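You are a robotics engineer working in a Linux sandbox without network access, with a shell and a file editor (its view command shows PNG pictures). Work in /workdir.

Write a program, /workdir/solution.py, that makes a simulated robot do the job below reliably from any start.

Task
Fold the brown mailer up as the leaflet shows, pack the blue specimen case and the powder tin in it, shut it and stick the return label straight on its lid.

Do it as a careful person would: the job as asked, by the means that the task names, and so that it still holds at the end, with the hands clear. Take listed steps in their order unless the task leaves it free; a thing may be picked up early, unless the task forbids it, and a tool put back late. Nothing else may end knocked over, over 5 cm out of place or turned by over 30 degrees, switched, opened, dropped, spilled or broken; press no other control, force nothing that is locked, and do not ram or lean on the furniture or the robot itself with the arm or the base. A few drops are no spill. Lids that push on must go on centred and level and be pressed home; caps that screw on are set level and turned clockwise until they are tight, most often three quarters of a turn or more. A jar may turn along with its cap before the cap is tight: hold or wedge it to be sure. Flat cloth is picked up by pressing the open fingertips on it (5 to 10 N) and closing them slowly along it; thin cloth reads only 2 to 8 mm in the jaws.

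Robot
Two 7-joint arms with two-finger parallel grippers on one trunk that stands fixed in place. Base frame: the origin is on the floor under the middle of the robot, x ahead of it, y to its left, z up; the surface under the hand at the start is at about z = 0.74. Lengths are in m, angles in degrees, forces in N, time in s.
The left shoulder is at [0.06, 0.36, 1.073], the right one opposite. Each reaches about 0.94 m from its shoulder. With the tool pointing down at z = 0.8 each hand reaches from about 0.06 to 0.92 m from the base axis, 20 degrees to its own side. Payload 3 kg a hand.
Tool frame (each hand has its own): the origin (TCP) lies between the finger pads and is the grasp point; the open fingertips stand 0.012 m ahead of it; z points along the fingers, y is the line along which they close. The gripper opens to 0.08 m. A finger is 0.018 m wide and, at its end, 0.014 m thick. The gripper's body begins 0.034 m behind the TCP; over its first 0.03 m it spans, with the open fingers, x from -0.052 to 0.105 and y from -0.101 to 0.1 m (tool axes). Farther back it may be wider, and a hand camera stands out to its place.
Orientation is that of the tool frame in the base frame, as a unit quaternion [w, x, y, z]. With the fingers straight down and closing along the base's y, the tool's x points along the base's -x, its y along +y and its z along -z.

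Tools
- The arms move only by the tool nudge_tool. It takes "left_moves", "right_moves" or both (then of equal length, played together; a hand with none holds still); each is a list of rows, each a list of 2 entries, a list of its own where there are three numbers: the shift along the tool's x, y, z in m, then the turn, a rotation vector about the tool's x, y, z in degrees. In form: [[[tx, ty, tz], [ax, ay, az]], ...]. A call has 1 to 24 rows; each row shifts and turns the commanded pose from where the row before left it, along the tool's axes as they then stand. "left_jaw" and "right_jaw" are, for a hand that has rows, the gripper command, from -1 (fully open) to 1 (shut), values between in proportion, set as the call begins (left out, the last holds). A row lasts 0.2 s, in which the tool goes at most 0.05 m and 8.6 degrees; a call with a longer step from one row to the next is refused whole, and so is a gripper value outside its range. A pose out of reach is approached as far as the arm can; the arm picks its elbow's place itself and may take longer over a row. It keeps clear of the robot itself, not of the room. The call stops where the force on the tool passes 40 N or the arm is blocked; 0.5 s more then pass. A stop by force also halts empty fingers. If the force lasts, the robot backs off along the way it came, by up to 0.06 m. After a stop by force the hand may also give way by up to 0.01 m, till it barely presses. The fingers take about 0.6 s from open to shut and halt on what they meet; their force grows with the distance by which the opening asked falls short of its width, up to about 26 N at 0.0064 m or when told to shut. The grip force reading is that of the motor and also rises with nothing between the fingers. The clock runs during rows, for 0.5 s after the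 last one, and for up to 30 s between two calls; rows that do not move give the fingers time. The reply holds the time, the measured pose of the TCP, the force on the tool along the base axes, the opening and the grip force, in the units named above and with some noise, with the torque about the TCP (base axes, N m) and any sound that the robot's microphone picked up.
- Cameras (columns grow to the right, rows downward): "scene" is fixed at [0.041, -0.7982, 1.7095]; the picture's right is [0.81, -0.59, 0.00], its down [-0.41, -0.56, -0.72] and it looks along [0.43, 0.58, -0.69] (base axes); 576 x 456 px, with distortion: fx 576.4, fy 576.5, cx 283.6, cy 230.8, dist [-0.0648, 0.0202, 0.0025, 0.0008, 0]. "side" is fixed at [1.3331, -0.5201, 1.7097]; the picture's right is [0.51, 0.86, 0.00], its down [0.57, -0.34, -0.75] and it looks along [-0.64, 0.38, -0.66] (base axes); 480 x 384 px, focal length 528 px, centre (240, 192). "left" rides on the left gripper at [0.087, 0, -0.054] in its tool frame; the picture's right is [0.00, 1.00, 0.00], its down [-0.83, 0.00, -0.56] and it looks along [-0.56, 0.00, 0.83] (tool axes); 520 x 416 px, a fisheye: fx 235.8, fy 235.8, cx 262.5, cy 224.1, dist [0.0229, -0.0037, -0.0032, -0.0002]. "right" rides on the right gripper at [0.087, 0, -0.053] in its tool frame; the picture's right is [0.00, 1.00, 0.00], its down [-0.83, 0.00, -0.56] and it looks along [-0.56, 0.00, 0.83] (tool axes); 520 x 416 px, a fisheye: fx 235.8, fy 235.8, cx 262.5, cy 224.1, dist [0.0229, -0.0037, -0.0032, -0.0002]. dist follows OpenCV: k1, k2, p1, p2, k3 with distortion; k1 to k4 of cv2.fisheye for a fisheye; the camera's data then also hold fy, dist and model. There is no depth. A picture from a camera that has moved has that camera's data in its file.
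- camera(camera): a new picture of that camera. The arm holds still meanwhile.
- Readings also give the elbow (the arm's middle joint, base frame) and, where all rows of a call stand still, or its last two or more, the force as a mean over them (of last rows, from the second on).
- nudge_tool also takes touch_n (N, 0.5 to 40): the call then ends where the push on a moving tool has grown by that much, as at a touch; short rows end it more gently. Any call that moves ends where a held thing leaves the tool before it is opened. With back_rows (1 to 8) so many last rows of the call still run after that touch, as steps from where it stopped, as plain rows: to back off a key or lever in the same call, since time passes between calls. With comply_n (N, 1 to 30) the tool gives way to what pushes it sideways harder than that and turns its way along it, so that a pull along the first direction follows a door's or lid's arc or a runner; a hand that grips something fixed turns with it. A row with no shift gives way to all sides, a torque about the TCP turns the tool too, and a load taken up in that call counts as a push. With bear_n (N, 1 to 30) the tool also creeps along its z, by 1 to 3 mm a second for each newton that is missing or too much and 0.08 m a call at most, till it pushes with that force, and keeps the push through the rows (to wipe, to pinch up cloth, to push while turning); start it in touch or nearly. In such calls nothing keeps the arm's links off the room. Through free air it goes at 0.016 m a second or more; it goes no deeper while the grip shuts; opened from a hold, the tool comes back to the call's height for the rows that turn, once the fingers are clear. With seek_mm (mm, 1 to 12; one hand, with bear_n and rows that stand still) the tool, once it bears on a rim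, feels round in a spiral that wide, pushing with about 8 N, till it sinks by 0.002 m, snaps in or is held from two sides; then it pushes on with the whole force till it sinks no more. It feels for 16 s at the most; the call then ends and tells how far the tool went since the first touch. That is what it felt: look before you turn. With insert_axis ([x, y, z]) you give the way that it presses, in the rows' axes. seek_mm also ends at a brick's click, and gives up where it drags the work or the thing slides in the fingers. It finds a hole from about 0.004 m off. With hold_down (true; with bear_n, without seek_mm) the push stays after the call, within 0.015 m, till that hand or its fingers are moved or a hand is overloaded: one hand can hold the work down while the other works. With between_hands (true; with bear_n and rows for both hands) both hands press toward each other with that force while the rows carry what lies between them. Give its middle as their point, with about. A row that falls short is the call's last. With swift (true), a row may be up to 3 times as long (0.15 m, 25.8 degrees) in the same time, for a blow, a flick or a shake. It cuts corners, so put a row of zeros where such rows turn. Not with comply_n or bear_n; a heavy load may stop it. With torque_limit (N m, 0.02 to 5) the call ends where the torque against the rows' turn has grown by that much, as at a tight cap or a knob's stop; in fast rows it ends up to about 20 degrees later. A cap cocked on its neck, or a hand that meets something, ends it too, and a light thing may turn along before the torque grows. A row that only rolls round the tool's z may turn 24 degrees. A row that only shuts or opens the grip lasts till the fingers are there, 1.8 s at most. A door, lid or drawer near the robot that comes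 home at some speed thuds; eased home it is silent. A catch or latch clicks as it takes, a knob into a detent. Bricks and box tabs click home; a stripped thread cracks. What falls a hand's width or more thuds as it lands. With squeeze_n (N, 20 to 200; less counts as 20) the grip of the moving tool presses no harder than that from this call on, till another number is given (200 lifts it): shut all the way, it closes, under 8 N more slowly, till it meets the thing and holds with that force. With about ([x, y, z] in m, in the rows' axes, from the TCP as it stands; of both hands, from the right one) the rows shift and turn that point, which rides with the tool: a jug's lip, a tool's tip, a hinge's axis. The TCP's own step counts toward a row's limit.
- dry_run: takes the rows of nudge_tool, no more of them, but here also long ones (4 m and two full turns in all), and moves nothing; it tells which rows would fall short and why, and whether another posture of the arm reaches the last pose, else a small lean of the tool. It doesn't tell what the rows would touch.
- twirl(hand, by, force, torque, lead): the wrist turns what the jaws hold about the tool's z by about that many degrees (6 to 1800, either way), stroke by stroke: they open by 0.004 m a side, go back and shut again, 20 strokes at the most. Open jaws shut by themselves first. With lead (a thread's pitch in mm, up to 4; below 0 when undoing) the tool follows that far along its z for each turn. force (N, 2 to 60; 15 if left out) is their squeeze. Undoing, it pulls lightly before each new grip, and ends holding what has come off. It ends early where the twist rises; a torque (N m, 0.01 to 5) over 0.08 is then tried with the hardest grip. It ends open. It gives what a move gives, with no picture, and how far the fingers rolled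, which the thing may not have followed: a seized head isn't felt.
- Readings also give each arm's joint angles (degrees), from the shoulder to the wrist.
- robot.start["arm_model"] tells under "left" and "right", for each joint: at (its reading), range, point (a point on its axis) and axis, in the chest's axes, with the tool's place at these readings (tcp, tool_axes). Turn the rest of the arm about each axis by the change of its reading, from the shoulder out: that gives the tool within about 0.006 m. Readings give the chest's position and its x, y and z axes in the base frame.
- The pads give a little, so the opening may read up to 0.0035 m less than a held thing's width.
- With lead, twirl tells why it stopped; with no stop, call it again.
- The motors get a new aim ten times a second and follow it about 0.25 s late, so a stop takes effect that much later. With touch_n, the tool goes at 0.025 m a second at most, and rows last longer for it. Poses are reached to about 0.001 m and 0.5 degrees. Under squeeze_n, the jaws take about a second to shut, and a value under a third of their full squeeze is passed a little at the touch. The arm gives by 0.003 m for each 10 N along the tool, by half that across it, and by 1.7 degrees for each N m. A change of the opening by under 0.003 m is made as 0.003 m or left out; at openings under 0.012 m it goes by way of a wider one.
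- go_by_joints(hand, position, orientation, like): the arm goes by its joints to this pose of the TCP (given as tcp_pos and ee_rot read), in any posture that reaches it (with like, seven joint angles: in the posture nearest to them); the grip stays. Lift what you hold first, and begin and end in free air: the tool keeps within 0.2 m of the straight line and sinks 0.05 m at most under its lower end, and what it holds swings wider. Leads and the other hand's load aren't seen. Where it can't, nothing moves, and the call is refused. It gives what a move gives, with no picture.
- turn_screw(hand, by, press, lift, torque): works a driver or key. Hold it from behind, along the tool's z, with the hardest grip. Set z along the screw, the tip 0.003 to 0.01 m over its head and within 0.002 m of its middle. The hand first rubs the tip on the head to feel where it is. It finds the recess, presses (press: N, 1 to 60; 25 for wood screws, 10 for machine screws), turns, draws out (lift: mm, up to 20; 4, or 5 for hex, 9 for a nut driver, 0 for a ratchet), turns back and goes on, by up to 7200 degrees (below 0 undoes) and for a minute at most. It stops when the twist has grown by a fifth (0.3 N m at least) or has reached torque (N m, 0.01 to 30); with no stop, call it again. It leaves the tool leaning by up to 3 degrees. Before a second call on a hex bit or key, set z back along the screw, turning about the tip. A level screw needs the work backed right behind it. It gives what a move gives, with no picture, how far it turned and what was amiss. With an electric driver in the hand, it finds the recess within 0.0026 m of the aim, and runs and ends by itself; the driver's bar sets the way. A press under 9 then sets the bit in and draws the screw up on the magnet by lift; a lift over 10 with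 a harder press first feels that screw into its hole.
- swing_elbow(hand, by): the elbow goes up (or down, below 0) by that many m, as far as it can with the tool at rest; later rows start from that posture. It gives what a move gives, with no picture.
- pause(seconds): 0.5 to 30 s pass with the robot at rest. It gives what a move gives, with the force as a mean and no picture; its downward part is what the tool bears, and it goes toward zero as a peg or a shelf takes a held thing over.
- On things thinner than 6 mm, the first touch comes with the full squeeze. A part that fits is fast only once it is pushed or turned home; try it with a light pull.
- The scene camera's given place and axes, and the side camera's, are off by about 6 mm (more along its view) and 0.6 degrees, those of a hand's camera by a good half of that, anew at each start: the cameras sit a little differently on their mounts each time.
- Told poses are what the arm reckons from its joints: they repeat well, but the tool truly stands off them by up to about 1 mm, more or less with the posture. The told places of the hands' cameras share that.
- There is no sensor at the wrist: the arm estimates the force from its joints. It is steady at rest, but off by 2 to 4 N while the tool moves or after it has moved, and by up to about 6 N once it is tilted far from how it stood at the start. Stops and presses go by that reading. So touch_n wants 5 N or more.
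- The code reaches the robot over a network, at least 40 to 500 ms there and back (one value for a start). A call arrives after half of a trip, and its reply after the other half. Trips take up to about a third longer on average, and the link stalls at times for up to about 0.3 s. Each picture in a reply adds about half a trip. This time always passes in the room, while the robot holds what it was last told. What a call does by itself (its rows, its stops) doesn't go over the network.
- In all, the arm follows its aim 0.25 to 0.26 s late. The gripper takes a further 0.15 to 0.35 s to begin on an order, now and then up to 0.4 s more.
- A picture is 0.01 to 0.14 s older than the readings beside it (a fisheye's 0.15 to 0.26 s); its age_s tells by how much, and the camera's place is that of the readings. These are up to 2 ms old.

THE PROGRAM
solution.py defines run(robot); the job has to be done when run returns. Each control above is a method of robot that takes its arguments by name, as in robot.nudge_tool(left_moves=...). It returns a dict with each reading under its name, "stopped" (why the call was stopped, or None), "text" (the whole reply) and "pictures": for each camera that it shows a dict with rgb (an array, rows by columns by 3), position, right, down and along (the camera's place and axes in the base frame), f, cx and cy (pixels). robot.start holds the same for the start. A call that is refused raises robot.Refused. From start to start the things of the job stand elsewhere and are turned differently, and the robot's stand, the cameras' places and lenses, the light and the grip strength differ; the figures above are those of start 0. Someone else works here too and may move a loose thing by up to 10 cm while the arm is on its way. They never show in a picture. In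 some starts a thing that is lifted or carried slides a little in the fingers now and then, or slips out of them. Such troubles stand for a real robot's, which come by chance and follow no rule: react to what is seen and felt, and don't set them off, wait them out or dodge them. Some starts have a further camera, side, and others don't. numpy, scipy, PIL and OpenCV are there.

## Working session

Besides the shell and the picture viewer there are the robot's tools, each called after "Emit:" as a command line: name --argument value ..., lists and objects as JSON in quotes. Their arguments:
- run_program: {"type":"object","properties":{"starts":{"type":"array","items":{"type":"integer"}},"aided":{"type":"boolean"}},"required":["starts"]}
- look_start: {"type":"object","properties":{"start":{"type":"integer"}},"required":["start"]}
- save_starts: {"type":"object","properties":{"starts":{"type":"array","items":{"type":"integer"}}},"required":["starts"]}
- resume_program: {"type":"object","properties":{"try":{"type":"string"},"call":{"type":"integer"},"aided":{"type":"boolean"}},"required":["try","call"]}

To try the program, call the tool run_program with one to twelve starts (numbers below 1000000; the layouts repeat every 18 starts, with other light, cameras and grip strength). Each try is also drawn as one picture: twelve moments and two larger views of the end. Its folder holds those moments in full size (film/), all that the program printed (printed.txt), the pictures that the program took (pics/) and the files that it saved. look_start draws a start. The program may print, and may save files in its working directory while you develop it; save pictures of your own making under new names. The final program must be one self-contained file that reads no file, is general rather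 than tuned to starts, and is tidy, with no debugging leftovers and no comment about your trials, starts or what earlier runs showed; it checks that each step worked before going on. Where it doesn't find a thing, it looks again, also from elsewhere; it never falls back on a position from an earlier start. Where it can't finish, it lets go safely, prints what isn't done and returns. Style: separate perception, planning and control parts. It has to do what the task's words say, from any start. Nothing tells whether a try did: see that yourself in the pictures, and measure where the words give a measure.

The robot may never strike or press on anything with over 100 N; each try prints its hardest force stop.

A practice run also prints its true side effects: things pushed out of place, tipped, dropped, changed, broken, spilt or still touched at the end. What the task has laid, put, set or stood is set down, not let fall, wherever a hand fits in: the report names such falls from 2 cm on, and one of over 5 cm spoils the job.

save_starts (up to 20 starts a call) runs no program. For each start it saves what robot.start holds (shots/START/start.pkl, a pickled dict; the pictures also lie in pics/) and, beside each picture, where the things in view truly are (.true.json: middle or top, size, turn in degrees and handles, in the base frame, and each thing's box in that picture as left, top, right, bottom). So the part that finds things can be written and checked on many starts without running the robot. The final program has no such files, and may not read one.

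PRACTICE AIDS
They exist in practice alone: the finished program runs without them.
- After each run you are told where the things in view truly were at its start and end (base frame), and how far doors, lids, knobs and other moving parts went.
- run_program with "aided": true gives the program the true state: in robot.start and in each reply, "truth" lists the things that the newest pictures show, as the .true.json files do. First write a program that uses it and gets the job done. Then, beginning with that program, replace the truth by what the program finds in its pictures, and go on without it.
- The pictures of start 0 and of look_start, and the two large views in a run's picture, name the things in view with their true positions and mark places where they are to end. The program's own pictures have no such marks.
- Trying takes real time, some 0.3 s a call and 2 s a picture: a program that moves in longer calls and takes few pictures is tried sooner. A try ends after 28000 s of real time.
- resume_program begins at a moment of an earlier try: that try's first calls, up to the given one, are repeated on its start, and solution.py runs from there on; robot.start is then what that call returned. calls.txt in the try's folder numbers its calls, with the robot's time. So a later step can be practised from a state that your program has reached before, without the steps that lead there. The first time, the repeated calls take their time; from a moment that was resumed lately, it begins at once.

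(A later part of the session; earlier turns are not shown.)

View /workdir/v/a.png

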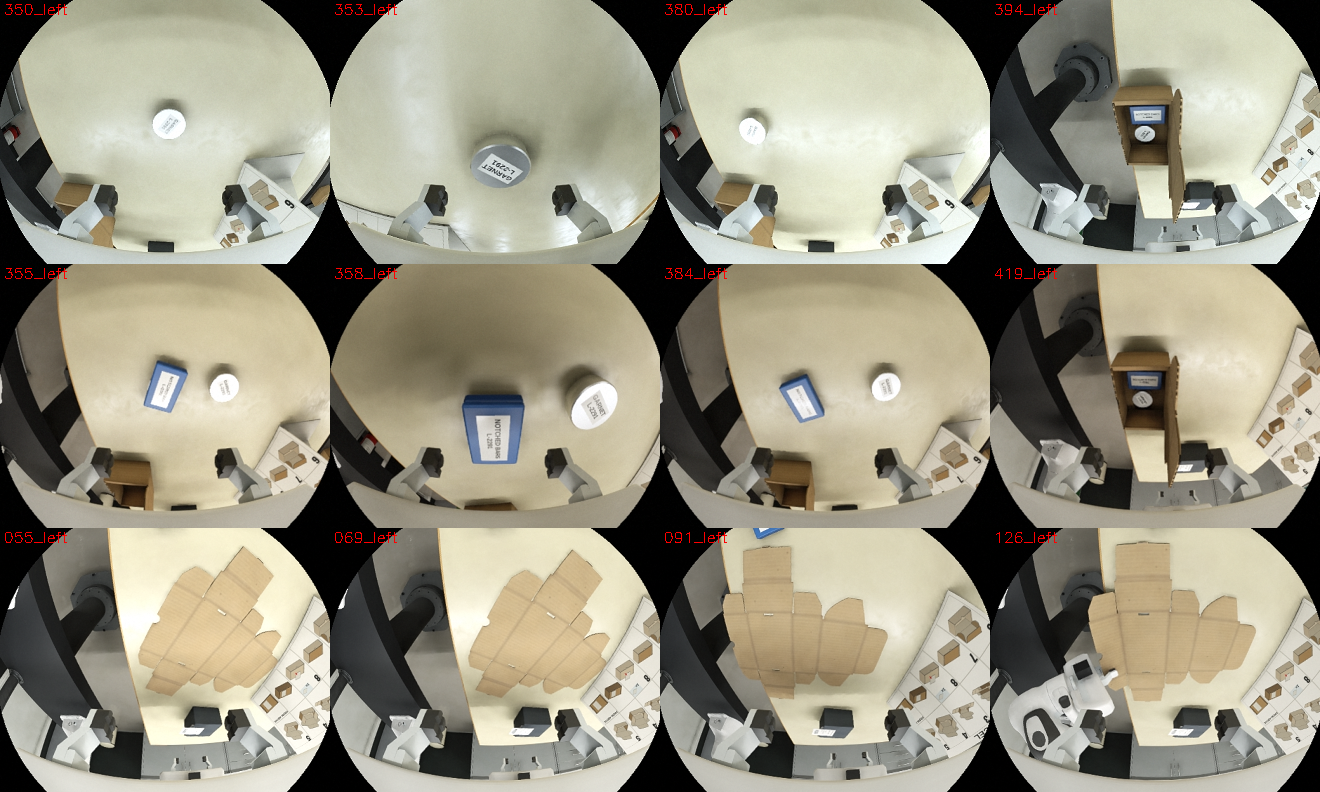

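Emit:
run_program --starts '[106,107,108,109,110,111]' --aided false

```text
start 106: the program ran to its end; ended at 970 s after 523 calls; force stops 0; side effects: none; picture: runs/060_start106/film.png
truly, at the start (base frame, m): brown mailer middle [0.481, -0.01, 0.741], turned -66.0 degrees; blue specimen case middle [0.486, 0.364, 0.749], turned -113.0 degrees; brown mailer inside top [0.485, -0.008, 0.743], turned -66.0 degrees; powder tin middle [0.634, 0.398, 0.749], turned -109.0 degrees; return label middle [0.529, -0.293, 0.816], turned -94.0 degrees; label feeder middle [0.572, -0.295, 0.777], turned -94.0 degrees; brown mailer right inner wall middle [0.557, -0.182, 0.741], turned to -0.0 degrees (shut 90.0, open 0.0); brown mailer right wall top middle [0.543, -0.151, 0.741], turned to -0.0 degrees (shut 90.0, open 0.0); brown mailer right outer wall middle [0.529, -0.119, 0.741], turned to -0.0 degrees (shut 90.0, open 0.0); brown mailer right back ear middle [0.599, -0.075, 0.741], turned to 0.0 degrees (shut 90.0, open 0.0); brown mailer right front ear middle [0.45, -0.141, 0.741], turned to -0.0 degrees (shut 90.0, open 0.0); brown mailer left lid wing middle [0.591, 0.148, 0.741], turned to 0.0 degrees (shut 90.0, open 0.0); brown mailer right lid wing middle [0.672, -0.035, 0.741], turned to 0.0 degrees (shut 90.0, open 0.0); brown mailer left back ear middle [0.512, 0.122, 0.741], turned to 0.0 degrees (shut 90.0, open 0.0); brown mailer back wall middle [0.557, 0.024, 0.741], turned to -0.0 degrees (shut 90.0, open 0.0); brown mailer front wall middle [0.405, -0.043, 0.741], turned to 0.0 degrees (shut 90.0, open 0.0)
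truly, at the end (base frame, m): brown mailer middle [0.454, 0.056, 0.741], turned -96.0 degrees; blue specimen case middle [0.46, 0.083, 0.752], turned -6.0 degrees; brown mailer inside top [0.458, 0.056, 0.743], turned -96.0 degrees; powder tin middle [0.442, 0.031, 0.752], turned -115.0 degrees; return label middle [0.453, 0.06, 0.804], turned -97.0 degrees; label feeder middle [0.572, -0.295, 0.777], turned -94.0 degrees; brown mailer left wall top middle [0.464, 0.141, 0.804], turned to 94.7 degrees (shut 90.0, open 0.0); brown mailer right wall top middle [0.445, -0.028, 0.804], turned to 92.6 degrees (shut 90.0, open 0.0); brown mailer left back ear middle [0.492, 0.138, 0.771], turned to 89.5 degrees (shut 90.0, open 0.0); brown mailer left outer wall middle [0.464, 0.144, 0.773], turned to 89.6 degrees (shut 90.0, open 0.0); brown mailer right back ear middle [0.473, -0.031, 0.771], turned to 89.5 degrees (shut 90.0, open 0.0); brown mailer left inner wall middle [0.463, 0.137, 0.773], turned to 84.6 degrees (shut 90.0, open 0.0); brown mailer left lid wing middle [0.464, 0.129, 0.779], turned to 98.7 degrees (shut 90.0, open 0.0); brown mailer right outer wall middle [0.444, -0.031, 0.773], turned to 89.6 degrees (shut 90.0, open 0.0); brown mailer left front ear middle [0.435, 0.144, 0.772], turned to 89.4 degrees (shut 90.0, open 0.0); brown mailer right inner wall middle [0.445, -0.024, 0.774], turned to 86.7 degrees (shut 90.0, open 0.0)
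truly, parts that move: brown mailer right inner wall turns from 90 (shut) to 0 (open) degrees: -0 at the start, -0 to 109.6 on the way, 86.7 at the end; brown mailer right wall top turns from 90 (shut) to 0 (open) degrees: -0 at the start, -0 to 99.3 on the way, 92.6 at the end; brown mailer right outer wall turns from 90 (shut) to 0 (open) degrees: -0 at the start, -3.3 to 90.4 on the way, 89.6 at the end; brown mailer right back ear turns from 90 (shut) to 0 (open) degrees: 0 at the start, 0 to 154.1 on the way, 89.5 at the end; brown mailer right front ear turns from 90 (shut) to 0 (open) degrees: -0 at the start, -3.8 to 152 on the way, 89.4 at the end; brown mailer left lid wing turns from 90 (shut) to 0 (open) degrees: 0 at the start, -0.4 to 172 on the way, 98.7 at the end; brown mailer right lid wing turns from 90 (shut) to 0 (open) degrees: 0 at the start, 0 to 172 on the way, 103.3 at the end; brown mailer left back ear turns from 90 (shut) to 0 (open) degrees: 0 at the start, -2.2 to 158.2 on the way, 89.5 at the end
The mailer is folded, packed, shut and labelled.

start 107: the program ran to its end; ended at 892 s after 522 calls; force stops 0; side effects: none; picture: runs/060_start107/film.png
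truly, at the start (base frame, m): brown mailer middle [0.496, 0.005, 0.741], turned -95.0 degrees; blue specimen case middle [0.503, 0.294, 0.749], turned -82.0 degrees; brown mailer inside top [0.5, 0.005, 0.743], turned -95.0 degrees; powder tin middle [0.635, 0.308, 0.749], turned -122.0 degrees; return label middle [0.543, -0.346, 0.816], turned -73.0 degrees; brown mailer left inner wall middle [0.511, 0.193, 0.741], turned to -0.0 degrees (shut 90.0, open 0.0); brown mailer left wall top middle [0.508, 0.16, 0.741], turned to -0.0 degrees (shut 90.0, open 0.0); brown mailer left outer wall middle [0.506, 0.125, 0.741], turned to -0.0 degrees (shut 90.0, open 0.0); brown mailer left back ear middle [0.586, 0.106, 0.741], turned to 0.0 degrees (shut 90.0, open 0.0); brown mailer left front ear middle [0.423, 0.119, 0.741], turned to -0.0 degrees (shut 90.0, open 0.0); brown mailer right inner wall middle [0.481, -0.183, 0.741], turned to -0.0 degrees (shut 90.0, open 0.0); brown mailer right wall top middle [0.484, -0.149, 0.741], turned to -0.0 degrees (shut 90.0, open 0.0); brown mailer right outer wall middle [0.486, -0.114, 0.741], turned to -0.0 degrees (shut 90.0, open 0.0); label feeder middle [0.584, -0.334, 0.777], turned -73.0 degrees; brown mailer left lid wing middle [0.668, 0.092, 0.741], turned to 0.0 degrees (shut 90.0, open 0.0); brown mailer right front ear middle [0.406, -0.095, 0.741], turned to -0.0 degrees (shut 90.0, open 0.0)
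truly, at the end (base frame, m): brown mailer middle [0.461, -0.01, 0.741], turned -93.0 degrees; blue specimen case middle [0.461, 0.016, 0.752], turned -3.0 degrees; brown mailer inside top [0.464, -0.011, 0.743], turned -93.0 degrees; powder tin middle [0.45, -0.035, 0.752], turned -125.0 degrees; return label middle [0.459, -0.007, 0.804], turned -93.0 degrees; label feeder middle [0.584, -0.334, 0.777], turned -73.0 degrees; brown mailer left wall top middle [0.466, 0.075, 0.804], turned to 94.3 degrees (shut 90.0, open 0.0); brown mailer right wall top middle [0.456, -0.095, 0.804], turned to 90.8 degrees (shut 90.0, open 0.0); brown mailer left back ear middle [0.494, 0.073, 0.771], turned to 89.5 degrees (shut 90.0, open 0.0); brown mailer right back ear middle [0.484, -0.097, 0.771], turned to 89.5 degrees (shut 90.0, open 0.0); brown mailer left outer wall middle [0.466, 0.078, 0.773], turned to 89.6 degrees (shut 90.0, open 0.0); brown mailer right outer wall middle [0.455, -0.099, 0.773], turned to 89.6 degrees (shut 90.0, open 0.0); brown mailer left inner wall middle [0.465, 0.071, 0.773], turned to 85.1 degrees (shut 90.0, open 0.0); brown mailer left lid wing middle [0.466, 0.063, 0.779], turned to 98.3 degrees (shut 90.0, open 0.0); brown mailer right inner wall middle [0.456, -0.092, 0.774], turned to 88.5 degrees (shut 90.0, open 0.0); brown mailer right lid wing middle [0.458, -0.082, 0.78], turned to 103.3 degrees (shut 90.0, open 0.0)
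truly, parts that move: brown mailer left inner wall turns from 90 (shut) to 0 (open) degrees: -0 at the start, -0 to 109.8 on the way, 85.1 at the end; brown mailer left wall top turns from 90 (shut) to 0 (open) degrees: -0 at the start, -0.4 to 99.5 on the way, 94.3 at the end; brown mailer left outer wall turns from 90 (shut) to 0 (open) degrees: -0 at the start, -2.9 to 90.4 on the way, 89.6 at the end; brown mailer left back ear turns from 90 (shut) to 0 (open) degrees: 0 at the start, -1.7 to 155.2 on the way, 89.5 at the end; brown mailer left front ear turns from 90 (shut) to 0 (open) degrees: -0 at the start, -2.3 to 152.9 on the way, 89.4 at the end; brown mailer right inner wall turns from 90 (shut) to 0 (open) degrees: -0 at the start, -0 to 109.7 on the way, 88.5 at the end; brown mailer right wall top turns from 90 (shut) to 0 (open) degrees: -0 at the start, -0 to 98.3 on the way, 90.8 at the end; brown mailer right outer wall turns from 90 (shut) to 0 (open) degrees: -0 at the start, -3.6 to 90.4 on the way, 89.6 at the end
The mailer is folded, packed, shut and labelled.

start 108: the program ran to its end; ended at 983 s after 522 calls; force stops 0; side effects: none; picture: runs/060_start108/film.png
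truly, at the start (base frame, m): brown mailer middle [0.535, -0.007, 0.741], turned -93.0 degrees; blue specimen case middle [0.519, 0.277, 0.749], turned -102.0 degrees; brown mailer inside top [0.539, -0.007, 0.743], turned -93.0 degrees; powder tin middle [0.634, 0.325, 0.749], turned -96.0 degrees; return label middle [0.531, -0.348, 0.816], turned -86.0 degrees; brown mailer left inner wall middle [0.545, 0.181, 0.741], turned to -0.0 degrees (shut 90.0, open 0.0); brown mailer right lid wing middle [0.693, -0.116, 0.741], turned to 0.0 degrees (shut 90.0, open 0.0); brown mailer right back ear middle [0.61, -0.119, 0.741], turned to 0.0 degrees (shut 90.0, open 0.0); brown mailer left wall top middle [0.543, 0.147, 0.741], turned to -0.0 degrees (shut 90.0, open 0.0); label feeder middle [0.574, -0.346, 0.777], turned -86.0 degrees; brown mailer left outer wall middle [0.542, 0.113, 0.741], turned to -0.0 degrees (shut 90.0, open 0.0); brown mailer right wall top middle [0.526, -0.162, 0.741], turned to -0.0 degrees (shut 90.0, open 0.0); brown mailer right inner wall middle [0.524, -0.196, 0.741], turned to -0.0 degrees (shut 90.0, open 0.0); brown mailer right outer wall middle [0.528, -0.127, 0.741], turned to -0.0 degrees (shut 90.0, open 0.0); brown mailer left front ear middle [0.459, 0.105, 0.741], turned to -0.0 degrees (shut 90.0, open 0.0); brown mailer lid middle [0.699, -0.017, 0.741], turned to -0.0 degrees (shut 90.0, open 0.0)
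truly, at the end (base frame, m): brown mailer middle [0.458, -0.018, 0.741], turned -91.0 degrees; blue specimen case middle [0.46, 0.01, 0.752], turned 0.0 degrees; brown mailer inside top [0.462, -0.018, 0.743], turned -91.0 degrees; powder tin middle [0.45, -0.044, 0.752], turned -97.0 degrees; return label middle [0.455, -0.016, 0.804], turned -91.0 degrees; label feeder middle [0.574, -0.346, 0.777], turned -86.0 degrees; brown mailer left wall top middle [0.46, 0.067, 0.804], turned to 94.0 degrees (shut 90.0, open 0.0); brown mailer right wall top middle [0.456, -0.103, 0.804], turned to 93.1 degrees (shut 90.0, open 0.0); brown mailer left back ear middle [0.488, 0.067, 0.771], turned to 89.5 degrees (shut 90.0, open 0.0); brown mailer left outer wall middle [0.46, 0.071, 0.773], turned to 89.6 degrees (shut 90.0, open 0.0); brown mailer right outer wall middle [0.456, -0.106, 0.773], turned to 89.6 degrees (shut 90.0, open 0.0); brown mailer left inner wall middle [0.46, 0.064, 0.773], turned to 85.3 degrees (shut 90.0, open 0.0); brown mailer left lid wing middle [0.461, 0.056, 0.779], turned to 98.8 degrees (shut 90.0, open 0.0); brown mailer right inner wall middle [0.456, -0.099, 0.773], turned to 86.3 degrees (shut 90.0, open 0.0); brown mailer right lid wing middle [0.458, -0.09, 0.78], turned to 103.2 degrees (shut 90.0, open 0.0); brown mailer left front ear middle [0.43, 0.068, 0.772], turned to 89.4 degrees (shut 90.0, open 0.0)
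truly, parts that move: brown mailer left inner wall turns from 90 (shut) to 0 (open) degrees: -0 at the start, -0 to 109.1 on the way, 85.3 at the end; brown mailer right lid wing turns from 90 (shut) to 0 (open) degrees: 0 at the start, 0 to 172 on the way, 103.2 at the end; brown mailer right back ear turns from 90 (shut) to 0 (open) degrees: 0 at the start, 0 to 157.7 on the way, 89.5 at the end; brown mailer left wall top turns from 90 (shut) to 0 (open) degrees: -0 at the start, -0.4 to 99.5 on the way, 94 at the end; brown mailer left outer wall turns from 90 (shut) to 0 (open) degrees: -0 at the start, -2.8 to 90.4 on the way, 89.6 at the end; brown mailer right wall top turns from 90 (shut) to 0 (open) degrees: -0 at the start, -0 to 99.1 on the way, 93.1 at the end; brown mailer right inner wall turns from 90 (shut) to 0 (open) degrees: -0 at the start, -0 to 109.2 on the way, 86.3 at the end; brown mailer right outer wall turns from 90 (shut) to 0 (open) degrees: -0 at the start, -3.1 to 90.4 on the way, 89.6 at the end
The mailer is folded, packed, shut and labelled.

start 109: the program ran to its end; ended at 892 s after 523 calls; force stops 0; side effects: none; picture: runs/060_start109/film.png
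truly, at the start (base frame, m): brown mailer middle [0.562, -0.078, 0.741], turned -59.0 degrees; blue specimen case middle [0.58, 0.231, 0.749], turned -116.0 degrees; brown mailer inside top [0.565, -0.076, 0.743], turned -59.0 degrees; powder tin middle [0.715, 0.282, 0.749], turned -90.0 degrees; return label middle [0.619, -0.363, 0.816], turned -76.0 degrees; brown mailer left lid wing middle [0.651, 0.092, 0.741], turned to 0.0 degrees (shut 90.0, open 0.0); brown mailer left back ear middle [0.576, 0.056, 0.741], turned to 0.0 degrees (shut 90.0, open 0.0); brown mailer lid middle [0.703, 0.007, 0.741], turned to -0.0 degrees (shut 90.0, open 0.0); brown mailer left inner wall middle [0.465, 0.084, 0.741], turned to -0.0 degrees (shut 90.0, open 0.0); brown mailer tuck flap middle [0.769, 0.046, 0.741], turned to -0.0 degrees (shut 90.0, open 0.0); brown mailer left wall top middle [0.482, 0.055, 0.741], turned to -0.0 degrees (shut 90.0, open 0.0); brown mailer left outer wall middle [0.5, 0.025, 0.741], turned to -0.0 degrees (shut 90.0, open 0.0); label feeder middle [0.661, -0.352, 0.777], turned -76.0 degrees; brown mailer back wall middle [0.633, -0.035, 0.741], turned to -0.0 degrees (shut 90.0, open 0.0); brown mailer right wall top middle [0.641, -0.211, 0.741], turned to -0.0 degrees (shut 90.0, open 0.0); brown mailer right inner wall middle [0.658, -0.24, 0.741], turned to -0.0 degrees (shut 90.0, open 0.0)
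truly, at the end (base frame, m): brown mailer middle [0.471, -0.048, 0.741], turned -93.0 degrees; blue specimen case middle [0.474, -0.02, 0.752], turned -2.0 degrees; brown mailer inside top [0.475, -0.048, 0.743], turned -93.0 degrees; powder tin middle [0.46, -0.074, 0.752], turned -92.0 degrees; return label middle [0.469, -0.044, 0.804], turned -93.0 degrees; label feeder middle [0.661, -0.352, 0.777], turned -76.0 degrees; brown mailer left wall top middle [0.476, 0.038, 0.804], turned to 93.9 degrees (shut 90.0, open 0.0); brown mailer right wall top middle [0.467, -0.133, 0.804], turned to 91.0 degrees (shut 90.0, open 0.0); brown mailer left back ear middle [0.504, 0.036, 0.771], turned to 89.5 degrees (shut 90.0, open 0.0); brown mailer right back ear middle [0.496, -0.134, 0.771], turned to 89.5 degrees (shut 90.0, open 0.0); brown mailer left outer wall middle [0.476, 0.041, 0.773], turned to 89.6 degrees (shut 90.0, open 0.0); brown mailer right outer wall middle [0.467, -0.136, 0.773], turned to 89.6 degrees (shut 90.0, open 0.0); brown mailer left inner wall middle [0.475, 0.034, 0.773], turned to 85.4 degrees (shut 90.0, open 0.0); brown mailer left lid wing middle [0.476, 0.026, 0.779], turned to 98.3 degrees (shut 90.0, open 0.0); brown mailer right inner wall middle [0.467, -0.129, 0.774], turned to 88.3 degrees (shut 90.0, open 0.0); brown mailer right lid wing middle [0.469, -0.119, 0.78], turned to 103.3 degrees (shut 90.0, open 0.0)
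truly, parts that move: brown mailer left lid wing turns from 90 (shut) to 0 (open) degrees: 0 at the start, -0.4 to 172 on the way, 98.3 at the end; brown mailer left back ear turns from 90 (shut) to 0 (open) degrees: 0 at the start, -2.3 to 157.7 on the way, 89.5 at the end; brown mailer lid turns from 90 (shut) to 0 (open) degrees: -0 at the start, -3.1 to 91.5 on the way, 91.5 at the end; brown mailer left inner wall turns from 90 (shut) to 0 (open) degrees: -0 at the start, -0 to 109.6 on the way, 85.4 at the end; brown mailer tuck flap turns from 90 (shut) to 0 (open) degrees: -0 at the start, -0 to 124.1 on the way, 88.1 at the end; brown mailer left wall top turns from 90 (shut) to 0 (open) degrees: -0 at the start, -0.4 to 99.5 on the way, 93.9 at the end; brown mailer left outer wall turns from 90 (shut) to 0 (open) degrees: -0 at the start, -3 to 90.4 on the way, 89.6 at the end; brown mailer back wall turns from 90 (shut) to 0 (open) degrees: -0 at the start, -0 to 130.9 on the way, 91.1 at the end
The mailer is folded, packed, shut and labelled.

start 110: the program ran to its end; ended at 955 s after 539 calls; force stops 1, the hardest at 40 N; side effects: none; picture: runs/060_start110/film.png
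truly, at the start (base frame, m): brown mailer middle [0.579, 0.091, 0.742], turned -131.0 degrees; blue specimen case middle [0.536, 0.357, 0.749], turned -88.0 degrees; brown mailer inside top [0.582, 0.089, 0.743], turned -131.0 degrees; powder tin middle [0.662, 0.394, 0.749], turned -84.0 degrees; return label middle [0.563, -0.264, 0.816], turned -92.0 degrees; label feeder middle [0.606, -0.266, 0.777], turned -92.0 degrees; brown mailer left front ear middle [0.587, 0.226, 0.742], turned to -0.0 degrees (shut 90.0, open 0.0); brown mailer right lid wing middle [0.638, -0.092, 0.742], turned to 0.0 degrees (shut 90.0, open 0.0); brown mailer right back ear middle [0.571, -0.043, 0.742], turned to -0.0 degrees (shut 90.0, open 0.0); brown mailer left inner wall middle [0.702, 0.235, 0.742], turned to 0.0 degrees (shut 90.0, open 0.0); brown mailer left wall top middle [0.68, 0.209, 0.742], turned to 0.0 degrees (shut 90.0, open 0.0); brown mailer left outer wall middle [0.657, 0.182, 0.742], turned to -0.0 degrees (shut 90.0, open 0.0); brown mailer front wall middle [0.516, 0.145, 0.742], turned to -0.0 degrees (shut 90.0, open 0.0); brown mailer right inner wall middle [0.456, -0.052, 0.742], turned to 0.0 degrees (shut 90.0, open 0.0); brown mailer right wall top middle [0.478, -0.026, 0.742], turned to 0.0 degrees (shut 90.0, open 0.0); brown mailer lid middle [0.704, -0.016, 0.742], turned to 0.0 degrees (shut 90.0, open 0.0)
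truly, at the end (base frame, m): brown mailer middle [0.454, 0.068, 0.741], turned -95.0 degrees; blue specimen case middle [0.456, 0.094, 0.752], turned -4.0 degrees; brown mailer inside top [0.458, 0.068, 0.743], turned -95.0 degrees; powder tin middle [0.442, 0.041, 0.752], turned -88.0 degrees; return label middle [0.452, 0.07, 0.804], turned -96.0 degrees; label feeder middle [0.605, -0.266, 0.777], turned -92.0 degrees; brown mailer left wall top middle [0.461, 0.153, 0.804], turned to 94.7 degrees (shut 90.0, open 0.0); brown mailer right wall top middle [0.446, -0.017, 0.804], turned to 91.8 degrees (shut 90.0, open 0.0); brown mailer left back ear middle [0.489, 0.15, 0.771], turned to 89.5 degrees (shut 90.0, open 0.0); brown mailer left outer wall middle [0.461, 0.156, 0.773], turned to 89.6 degrees (shut 90.0, open 0.0); brown mailer right back ear middle [0.475, -0.019, 0.771], turned to 89.5 degrees (shut 90.0, open 0.0); brown mailer left inner wall middle [0.46, 0.149, 0.773], turned to 84.7 degrees (shut 90.0, open 0.0); brown mailer left lid wing middle [0.461, 0.141, 0.779], turned to 98.6 degrees (shut 90.0, open 0.0); brown mailer right outer wall middle [0.446, -0.02, 0.773], turned to 89.6 degrees (shut 90.0, open 0.0); brown mailer right inner wall middle [0.447, -0.013, 0.774], turned to 87.5 degrees (shut 90.0, open 0.0); brown mailer right lid wing middle [0.449, -0.004, 0.78], turned to 103.3 degrees (shut 90.0, open 0.0)
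truly, parts that move: brown mailer left front ear turns from 90 (shut) to 0 (open) degrees: -0 at the start, -2.6 to 148.4 on the way, 89.4 at the end; brown mailer right lid wing turns from 90 (shut) to 0 (open) degrees: 0 at the start, 0 to 172 on the way, 103.3 at the end; brown mailer right back ear turns from 90 (shut) to 0 (open) degrees: -0 at the start, -0 to 155.4 on the way, 89.5 at the end; brown mailer left inner wall turns from 90 (shut) to 0 (open) degrees: 0 at the start, 0 to 108.6 on the way, 84.7 at the end; brown mailer left wall top turns from 90 (shut) to 0 (open) degrees: 0 at the start, -0.5 to 99 on the way, 94.7 at the end; brown mailer left outer wall turns from 90 (shut) to 0 (open) degrees: -0 at the start, -2.9 to 90.4 on the way, 89.6 at the end; brown mailer front wall turns from 90 (shut) to 0 (open) degrees: -0 at the start, -48.3 to 136.6 on the way, 89.3 at the end; brown mailer right inner wall turns from 90 (shut) to 0 (open) degrees: 0 at the start, -0.1 to 109.7 on the way, 87.5 at the end
Trouble: the left hand was stopped in row 1 (left hand): the force on the tool passed its limit at 40 N (the readings are from after the stop); the commanded pose is now the measured one.
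The mailer is folded, packed, shut and labelled.

start 111: the program ran to its end; ended at 894 s after 523 calls; force stops 0; side effects: none; picture: runs/060_start111/film.png
truly, at the start (base frame, m): brown mailer middle [0.525, -0.052, 0.741], turned -110.0 degrees; blue specimen case middle [0.484, 0.3, 0.749], turned -71.0 degrees; brown mailer inside top [0.529, -0.054, 0.743], turned -110.0 degrees; powder tin middle [0.635, 0.352, 0.749], turned -103.0 degrees; return label middle [0.536, -0.319, 0.816], turned -80.0 degrees; label feeder middle [0.578, -0.311, 0.777], turned -80.0 degrees; brown mailer right back ear middle [0.566, -0.181, 0.741], turned to 0.0 degrees (shut 90.0, open 0.0); brown mailer right outer wall middle [0.485, -0.165, 0.741], turned to -0.0 degrees (shut 90.0, open 0.0); brown mailer right wall top middle [0.473, -0.198, 0.741], turned to -0.0 degrees (shut 90.0, open 0.0); brown mailer right lid wing middle [0.646, -0.202, 0.741], turned to 0.0 degrees (shut 90.0, open 0.0); brown mailer right inner wall middle [0.462, -0.23, 0.741], turned to -0.0 degrees (shut 90.0, open 0.0); brown mailer back wall middle [0.604, -0.08, 0.741], turned to -0.0 degrees (shut 90.0, open 0.0); brown mailer right front ear middle [0.412, -0.126, 0.741], turned to -0.0 degrees (shut 90.0, open 0.0); brown mailer lid middle [0.68, -0.108, 0.741], turned to -0.0 degrees (shut 90.0, open 0.0); brown mailer left inner wall middle [0.589, 0.125, 0.741], turned to -0.0 degrees (shut 90.0, open 0.0); brown mailer front wall middle [0.448, -0.024, 0.741], turned to 0.0 degrees (shut 90.0, open 0.0)
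truly, at the end (base frame, m): brown mailer middle [0.455, 0.01, 0.741], turned -93.0 degrees; brown mailer inside top [0.459, 0.01, 0.743], turned -93.0 degrees; return label middle [0.453, 0.013, 0.804], turned -94.0 degrees; label feeder middle [0.578, -0.311, 0.777], turned -80.0 degrees; brown mailer left wall top middle [0.46, 0.095, 0.804], turned to 94.7 degrees (shut 90.0, open 0.0); brown mailer right wall top middle [0.451, -0.075, 0.804], turned to 90.8 degrees (shut 90.0, open 0.0); brown mailer left back ear middle [0.488, 0.094, 0.771], turned to 89.5 degrees (shut 90.0, open 0.0); brown mailer right back ear middle [0.479, -0.076, 0.771], turned to 89.5 degrees (shut 90.0, open 0.0); brown mailer left outer wall middle [0.46, 0.099, 0.773], turned to 89.6 degrees (shut 90.0, open 0.0); brown mailer left inner wall middle [0.46, 0.092, 0.773], turned to 84.6 degrees (shut 90.0, open 0.0); brown mailer right outer wall middle [0.45, -0.078, 0.773], turned to 89.6 degrees (shut 90.0, open 0.0); brown mailer left lid wing middle [0.461, 0.084, 0.779], turned to 98.7 degrees (shut 90.0, open 0.0); brown mailer right inner wall middle [0.451, -0.071, 0.774], turned to 88.5 degrees (shut 90.0, open 0.0); brown mailer right lid wing middle [0.453, -0.061, 0.78], turned to 103.3 degrees (shut 90.0, open 0.0); brown mailer left front ear middle [0.431, 0.097, 0.772], turned to 89.4 degrees (shut 90.0, open 0.0); brown mailer right front ear middle [0.421, -0.073, 0.772], turned to 89.4 degrees (shut 90.0, open 0.0)
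truly, parts that move: brown mailer right back ear turns from 90 (shut) to 0 (open) degrees: 0 at the start, 0 to 154.9 on the way, 89.5 at the end; brown mailer right outer wall turns from 90 (shut) to 0 (open) degrees: -0 at the start, -3 to 90.4 on the way, 89.6 at the end; brown mailer right wall top turns from 90 (shut) to 0 (open) degrees: -0 at the start, -0 to 99.4 on the way, 90.8 at the end; brown mailer right lid wing turns from 90 (shut) to 0 (open) degrees: 0 at the start, 0 to 172 on the way, 103.3 at the end; brown mailer right inner wall turns from 90 (shut) to 0 (open) degrees: -0 at the start, -0 to 109 on the way, 88.5 at the end; brown mailer back wall turns from 90 (shut) to 0 (open) degrees: -0 at the start, -0 to 130.6 on the way, 91.1 at the end; brown mailer right front ear turns from 90 (shut) to 0 (open) degrees: -0 at the start, -4.3 to 151.7 on the way, 89.4 at the end; brown mailer lid turns from 90 (shut) to 0 (open) degrees: -0 at the start, -3.5 to 91.5 on the way, 91.5 at the end
The mailer is folded, packed, shut and labelled.
```

```bash
cd /workdir; cmp solution.py runs/060_start111/solution.py && cmp solution.py runs/059_start100/solution.py && echo same; python3 - <<'E'
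import glob,cv2,numpy as np,os
rows=[]
for d in sorted(glob.glob('runs/059_start*')+glob.glob('runs/060_start*')):
    P=sorted(glob.glob(d+'/pics/*.png'))
    # the look after packing the tin is the 9th picture from the end; the last is the look at the label
    a,b=P[-9],P[-1]
    t=[]
    for p in (a,b):
        im=cv2.imread(p)[90:330,140:380]
        im=cv2.resize(im,(220,220),interpolation=cv2.INTER_CUBIC)
        cv2.putText(im,d[-3:]+' '+os.path.basename(p)[:-4],(3,14),0,.5,(0,0,255),1); t.append(im)
    rows.append(np.hstack(t))
cv2.imwrite('v/a.png',np.vstack([np.hstack(rows[i:i+3]) for i in range(0,12,3)]))
E
sed -n '36,62p' runs/060_start110/calls.txt | tr '\n' ';'; ls runs/060_start110/pics/*.png | sed 's/.*\///; s/.png//' | head -24 | tr '\n' ' '
```

```text
same
36 58.2 s nudge_tool;37 59.9 s nudge_tool;38 60.8 s nudge_tool;39 66.0 s nudge_tool;40 66.9 s nudge_tool;41 68.2 s nudge_tool;42 69.3 s nudge_tool;43 70.7 s nudge_tool;44 72.8 s nudge_tool;45 74.1 s nudge_tool;46 75.2 s nudge_tool;47 76.5 s nudge_tool;48 80.2 s nudge_tool;49 82.0 s go_by_joints;50 83.5 s nudge_tool;51 84.7 s pause;52 84.9 s camera;53 87.5 s nudge_tool;54 89.0 s nudge_tool;55 90.0 s go_by_joints;56 91.5 s nudge_tool;57 92.7 s pause;58 92.9 s camera;59 94.7 s nudge_tool;60 96.0 s go_by_joints;61 97.5 s nudge_tool;62 98.7 s pause;000_left 000_right 000_scene 000_side 002_left 004_right 009_right 013_right 016_right 020_right 024_left 028_left 031_left 035_left 041_left 063_left 071_right 077_left 099_left 119_left 138_left 160_left 166_right 193_right 
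```

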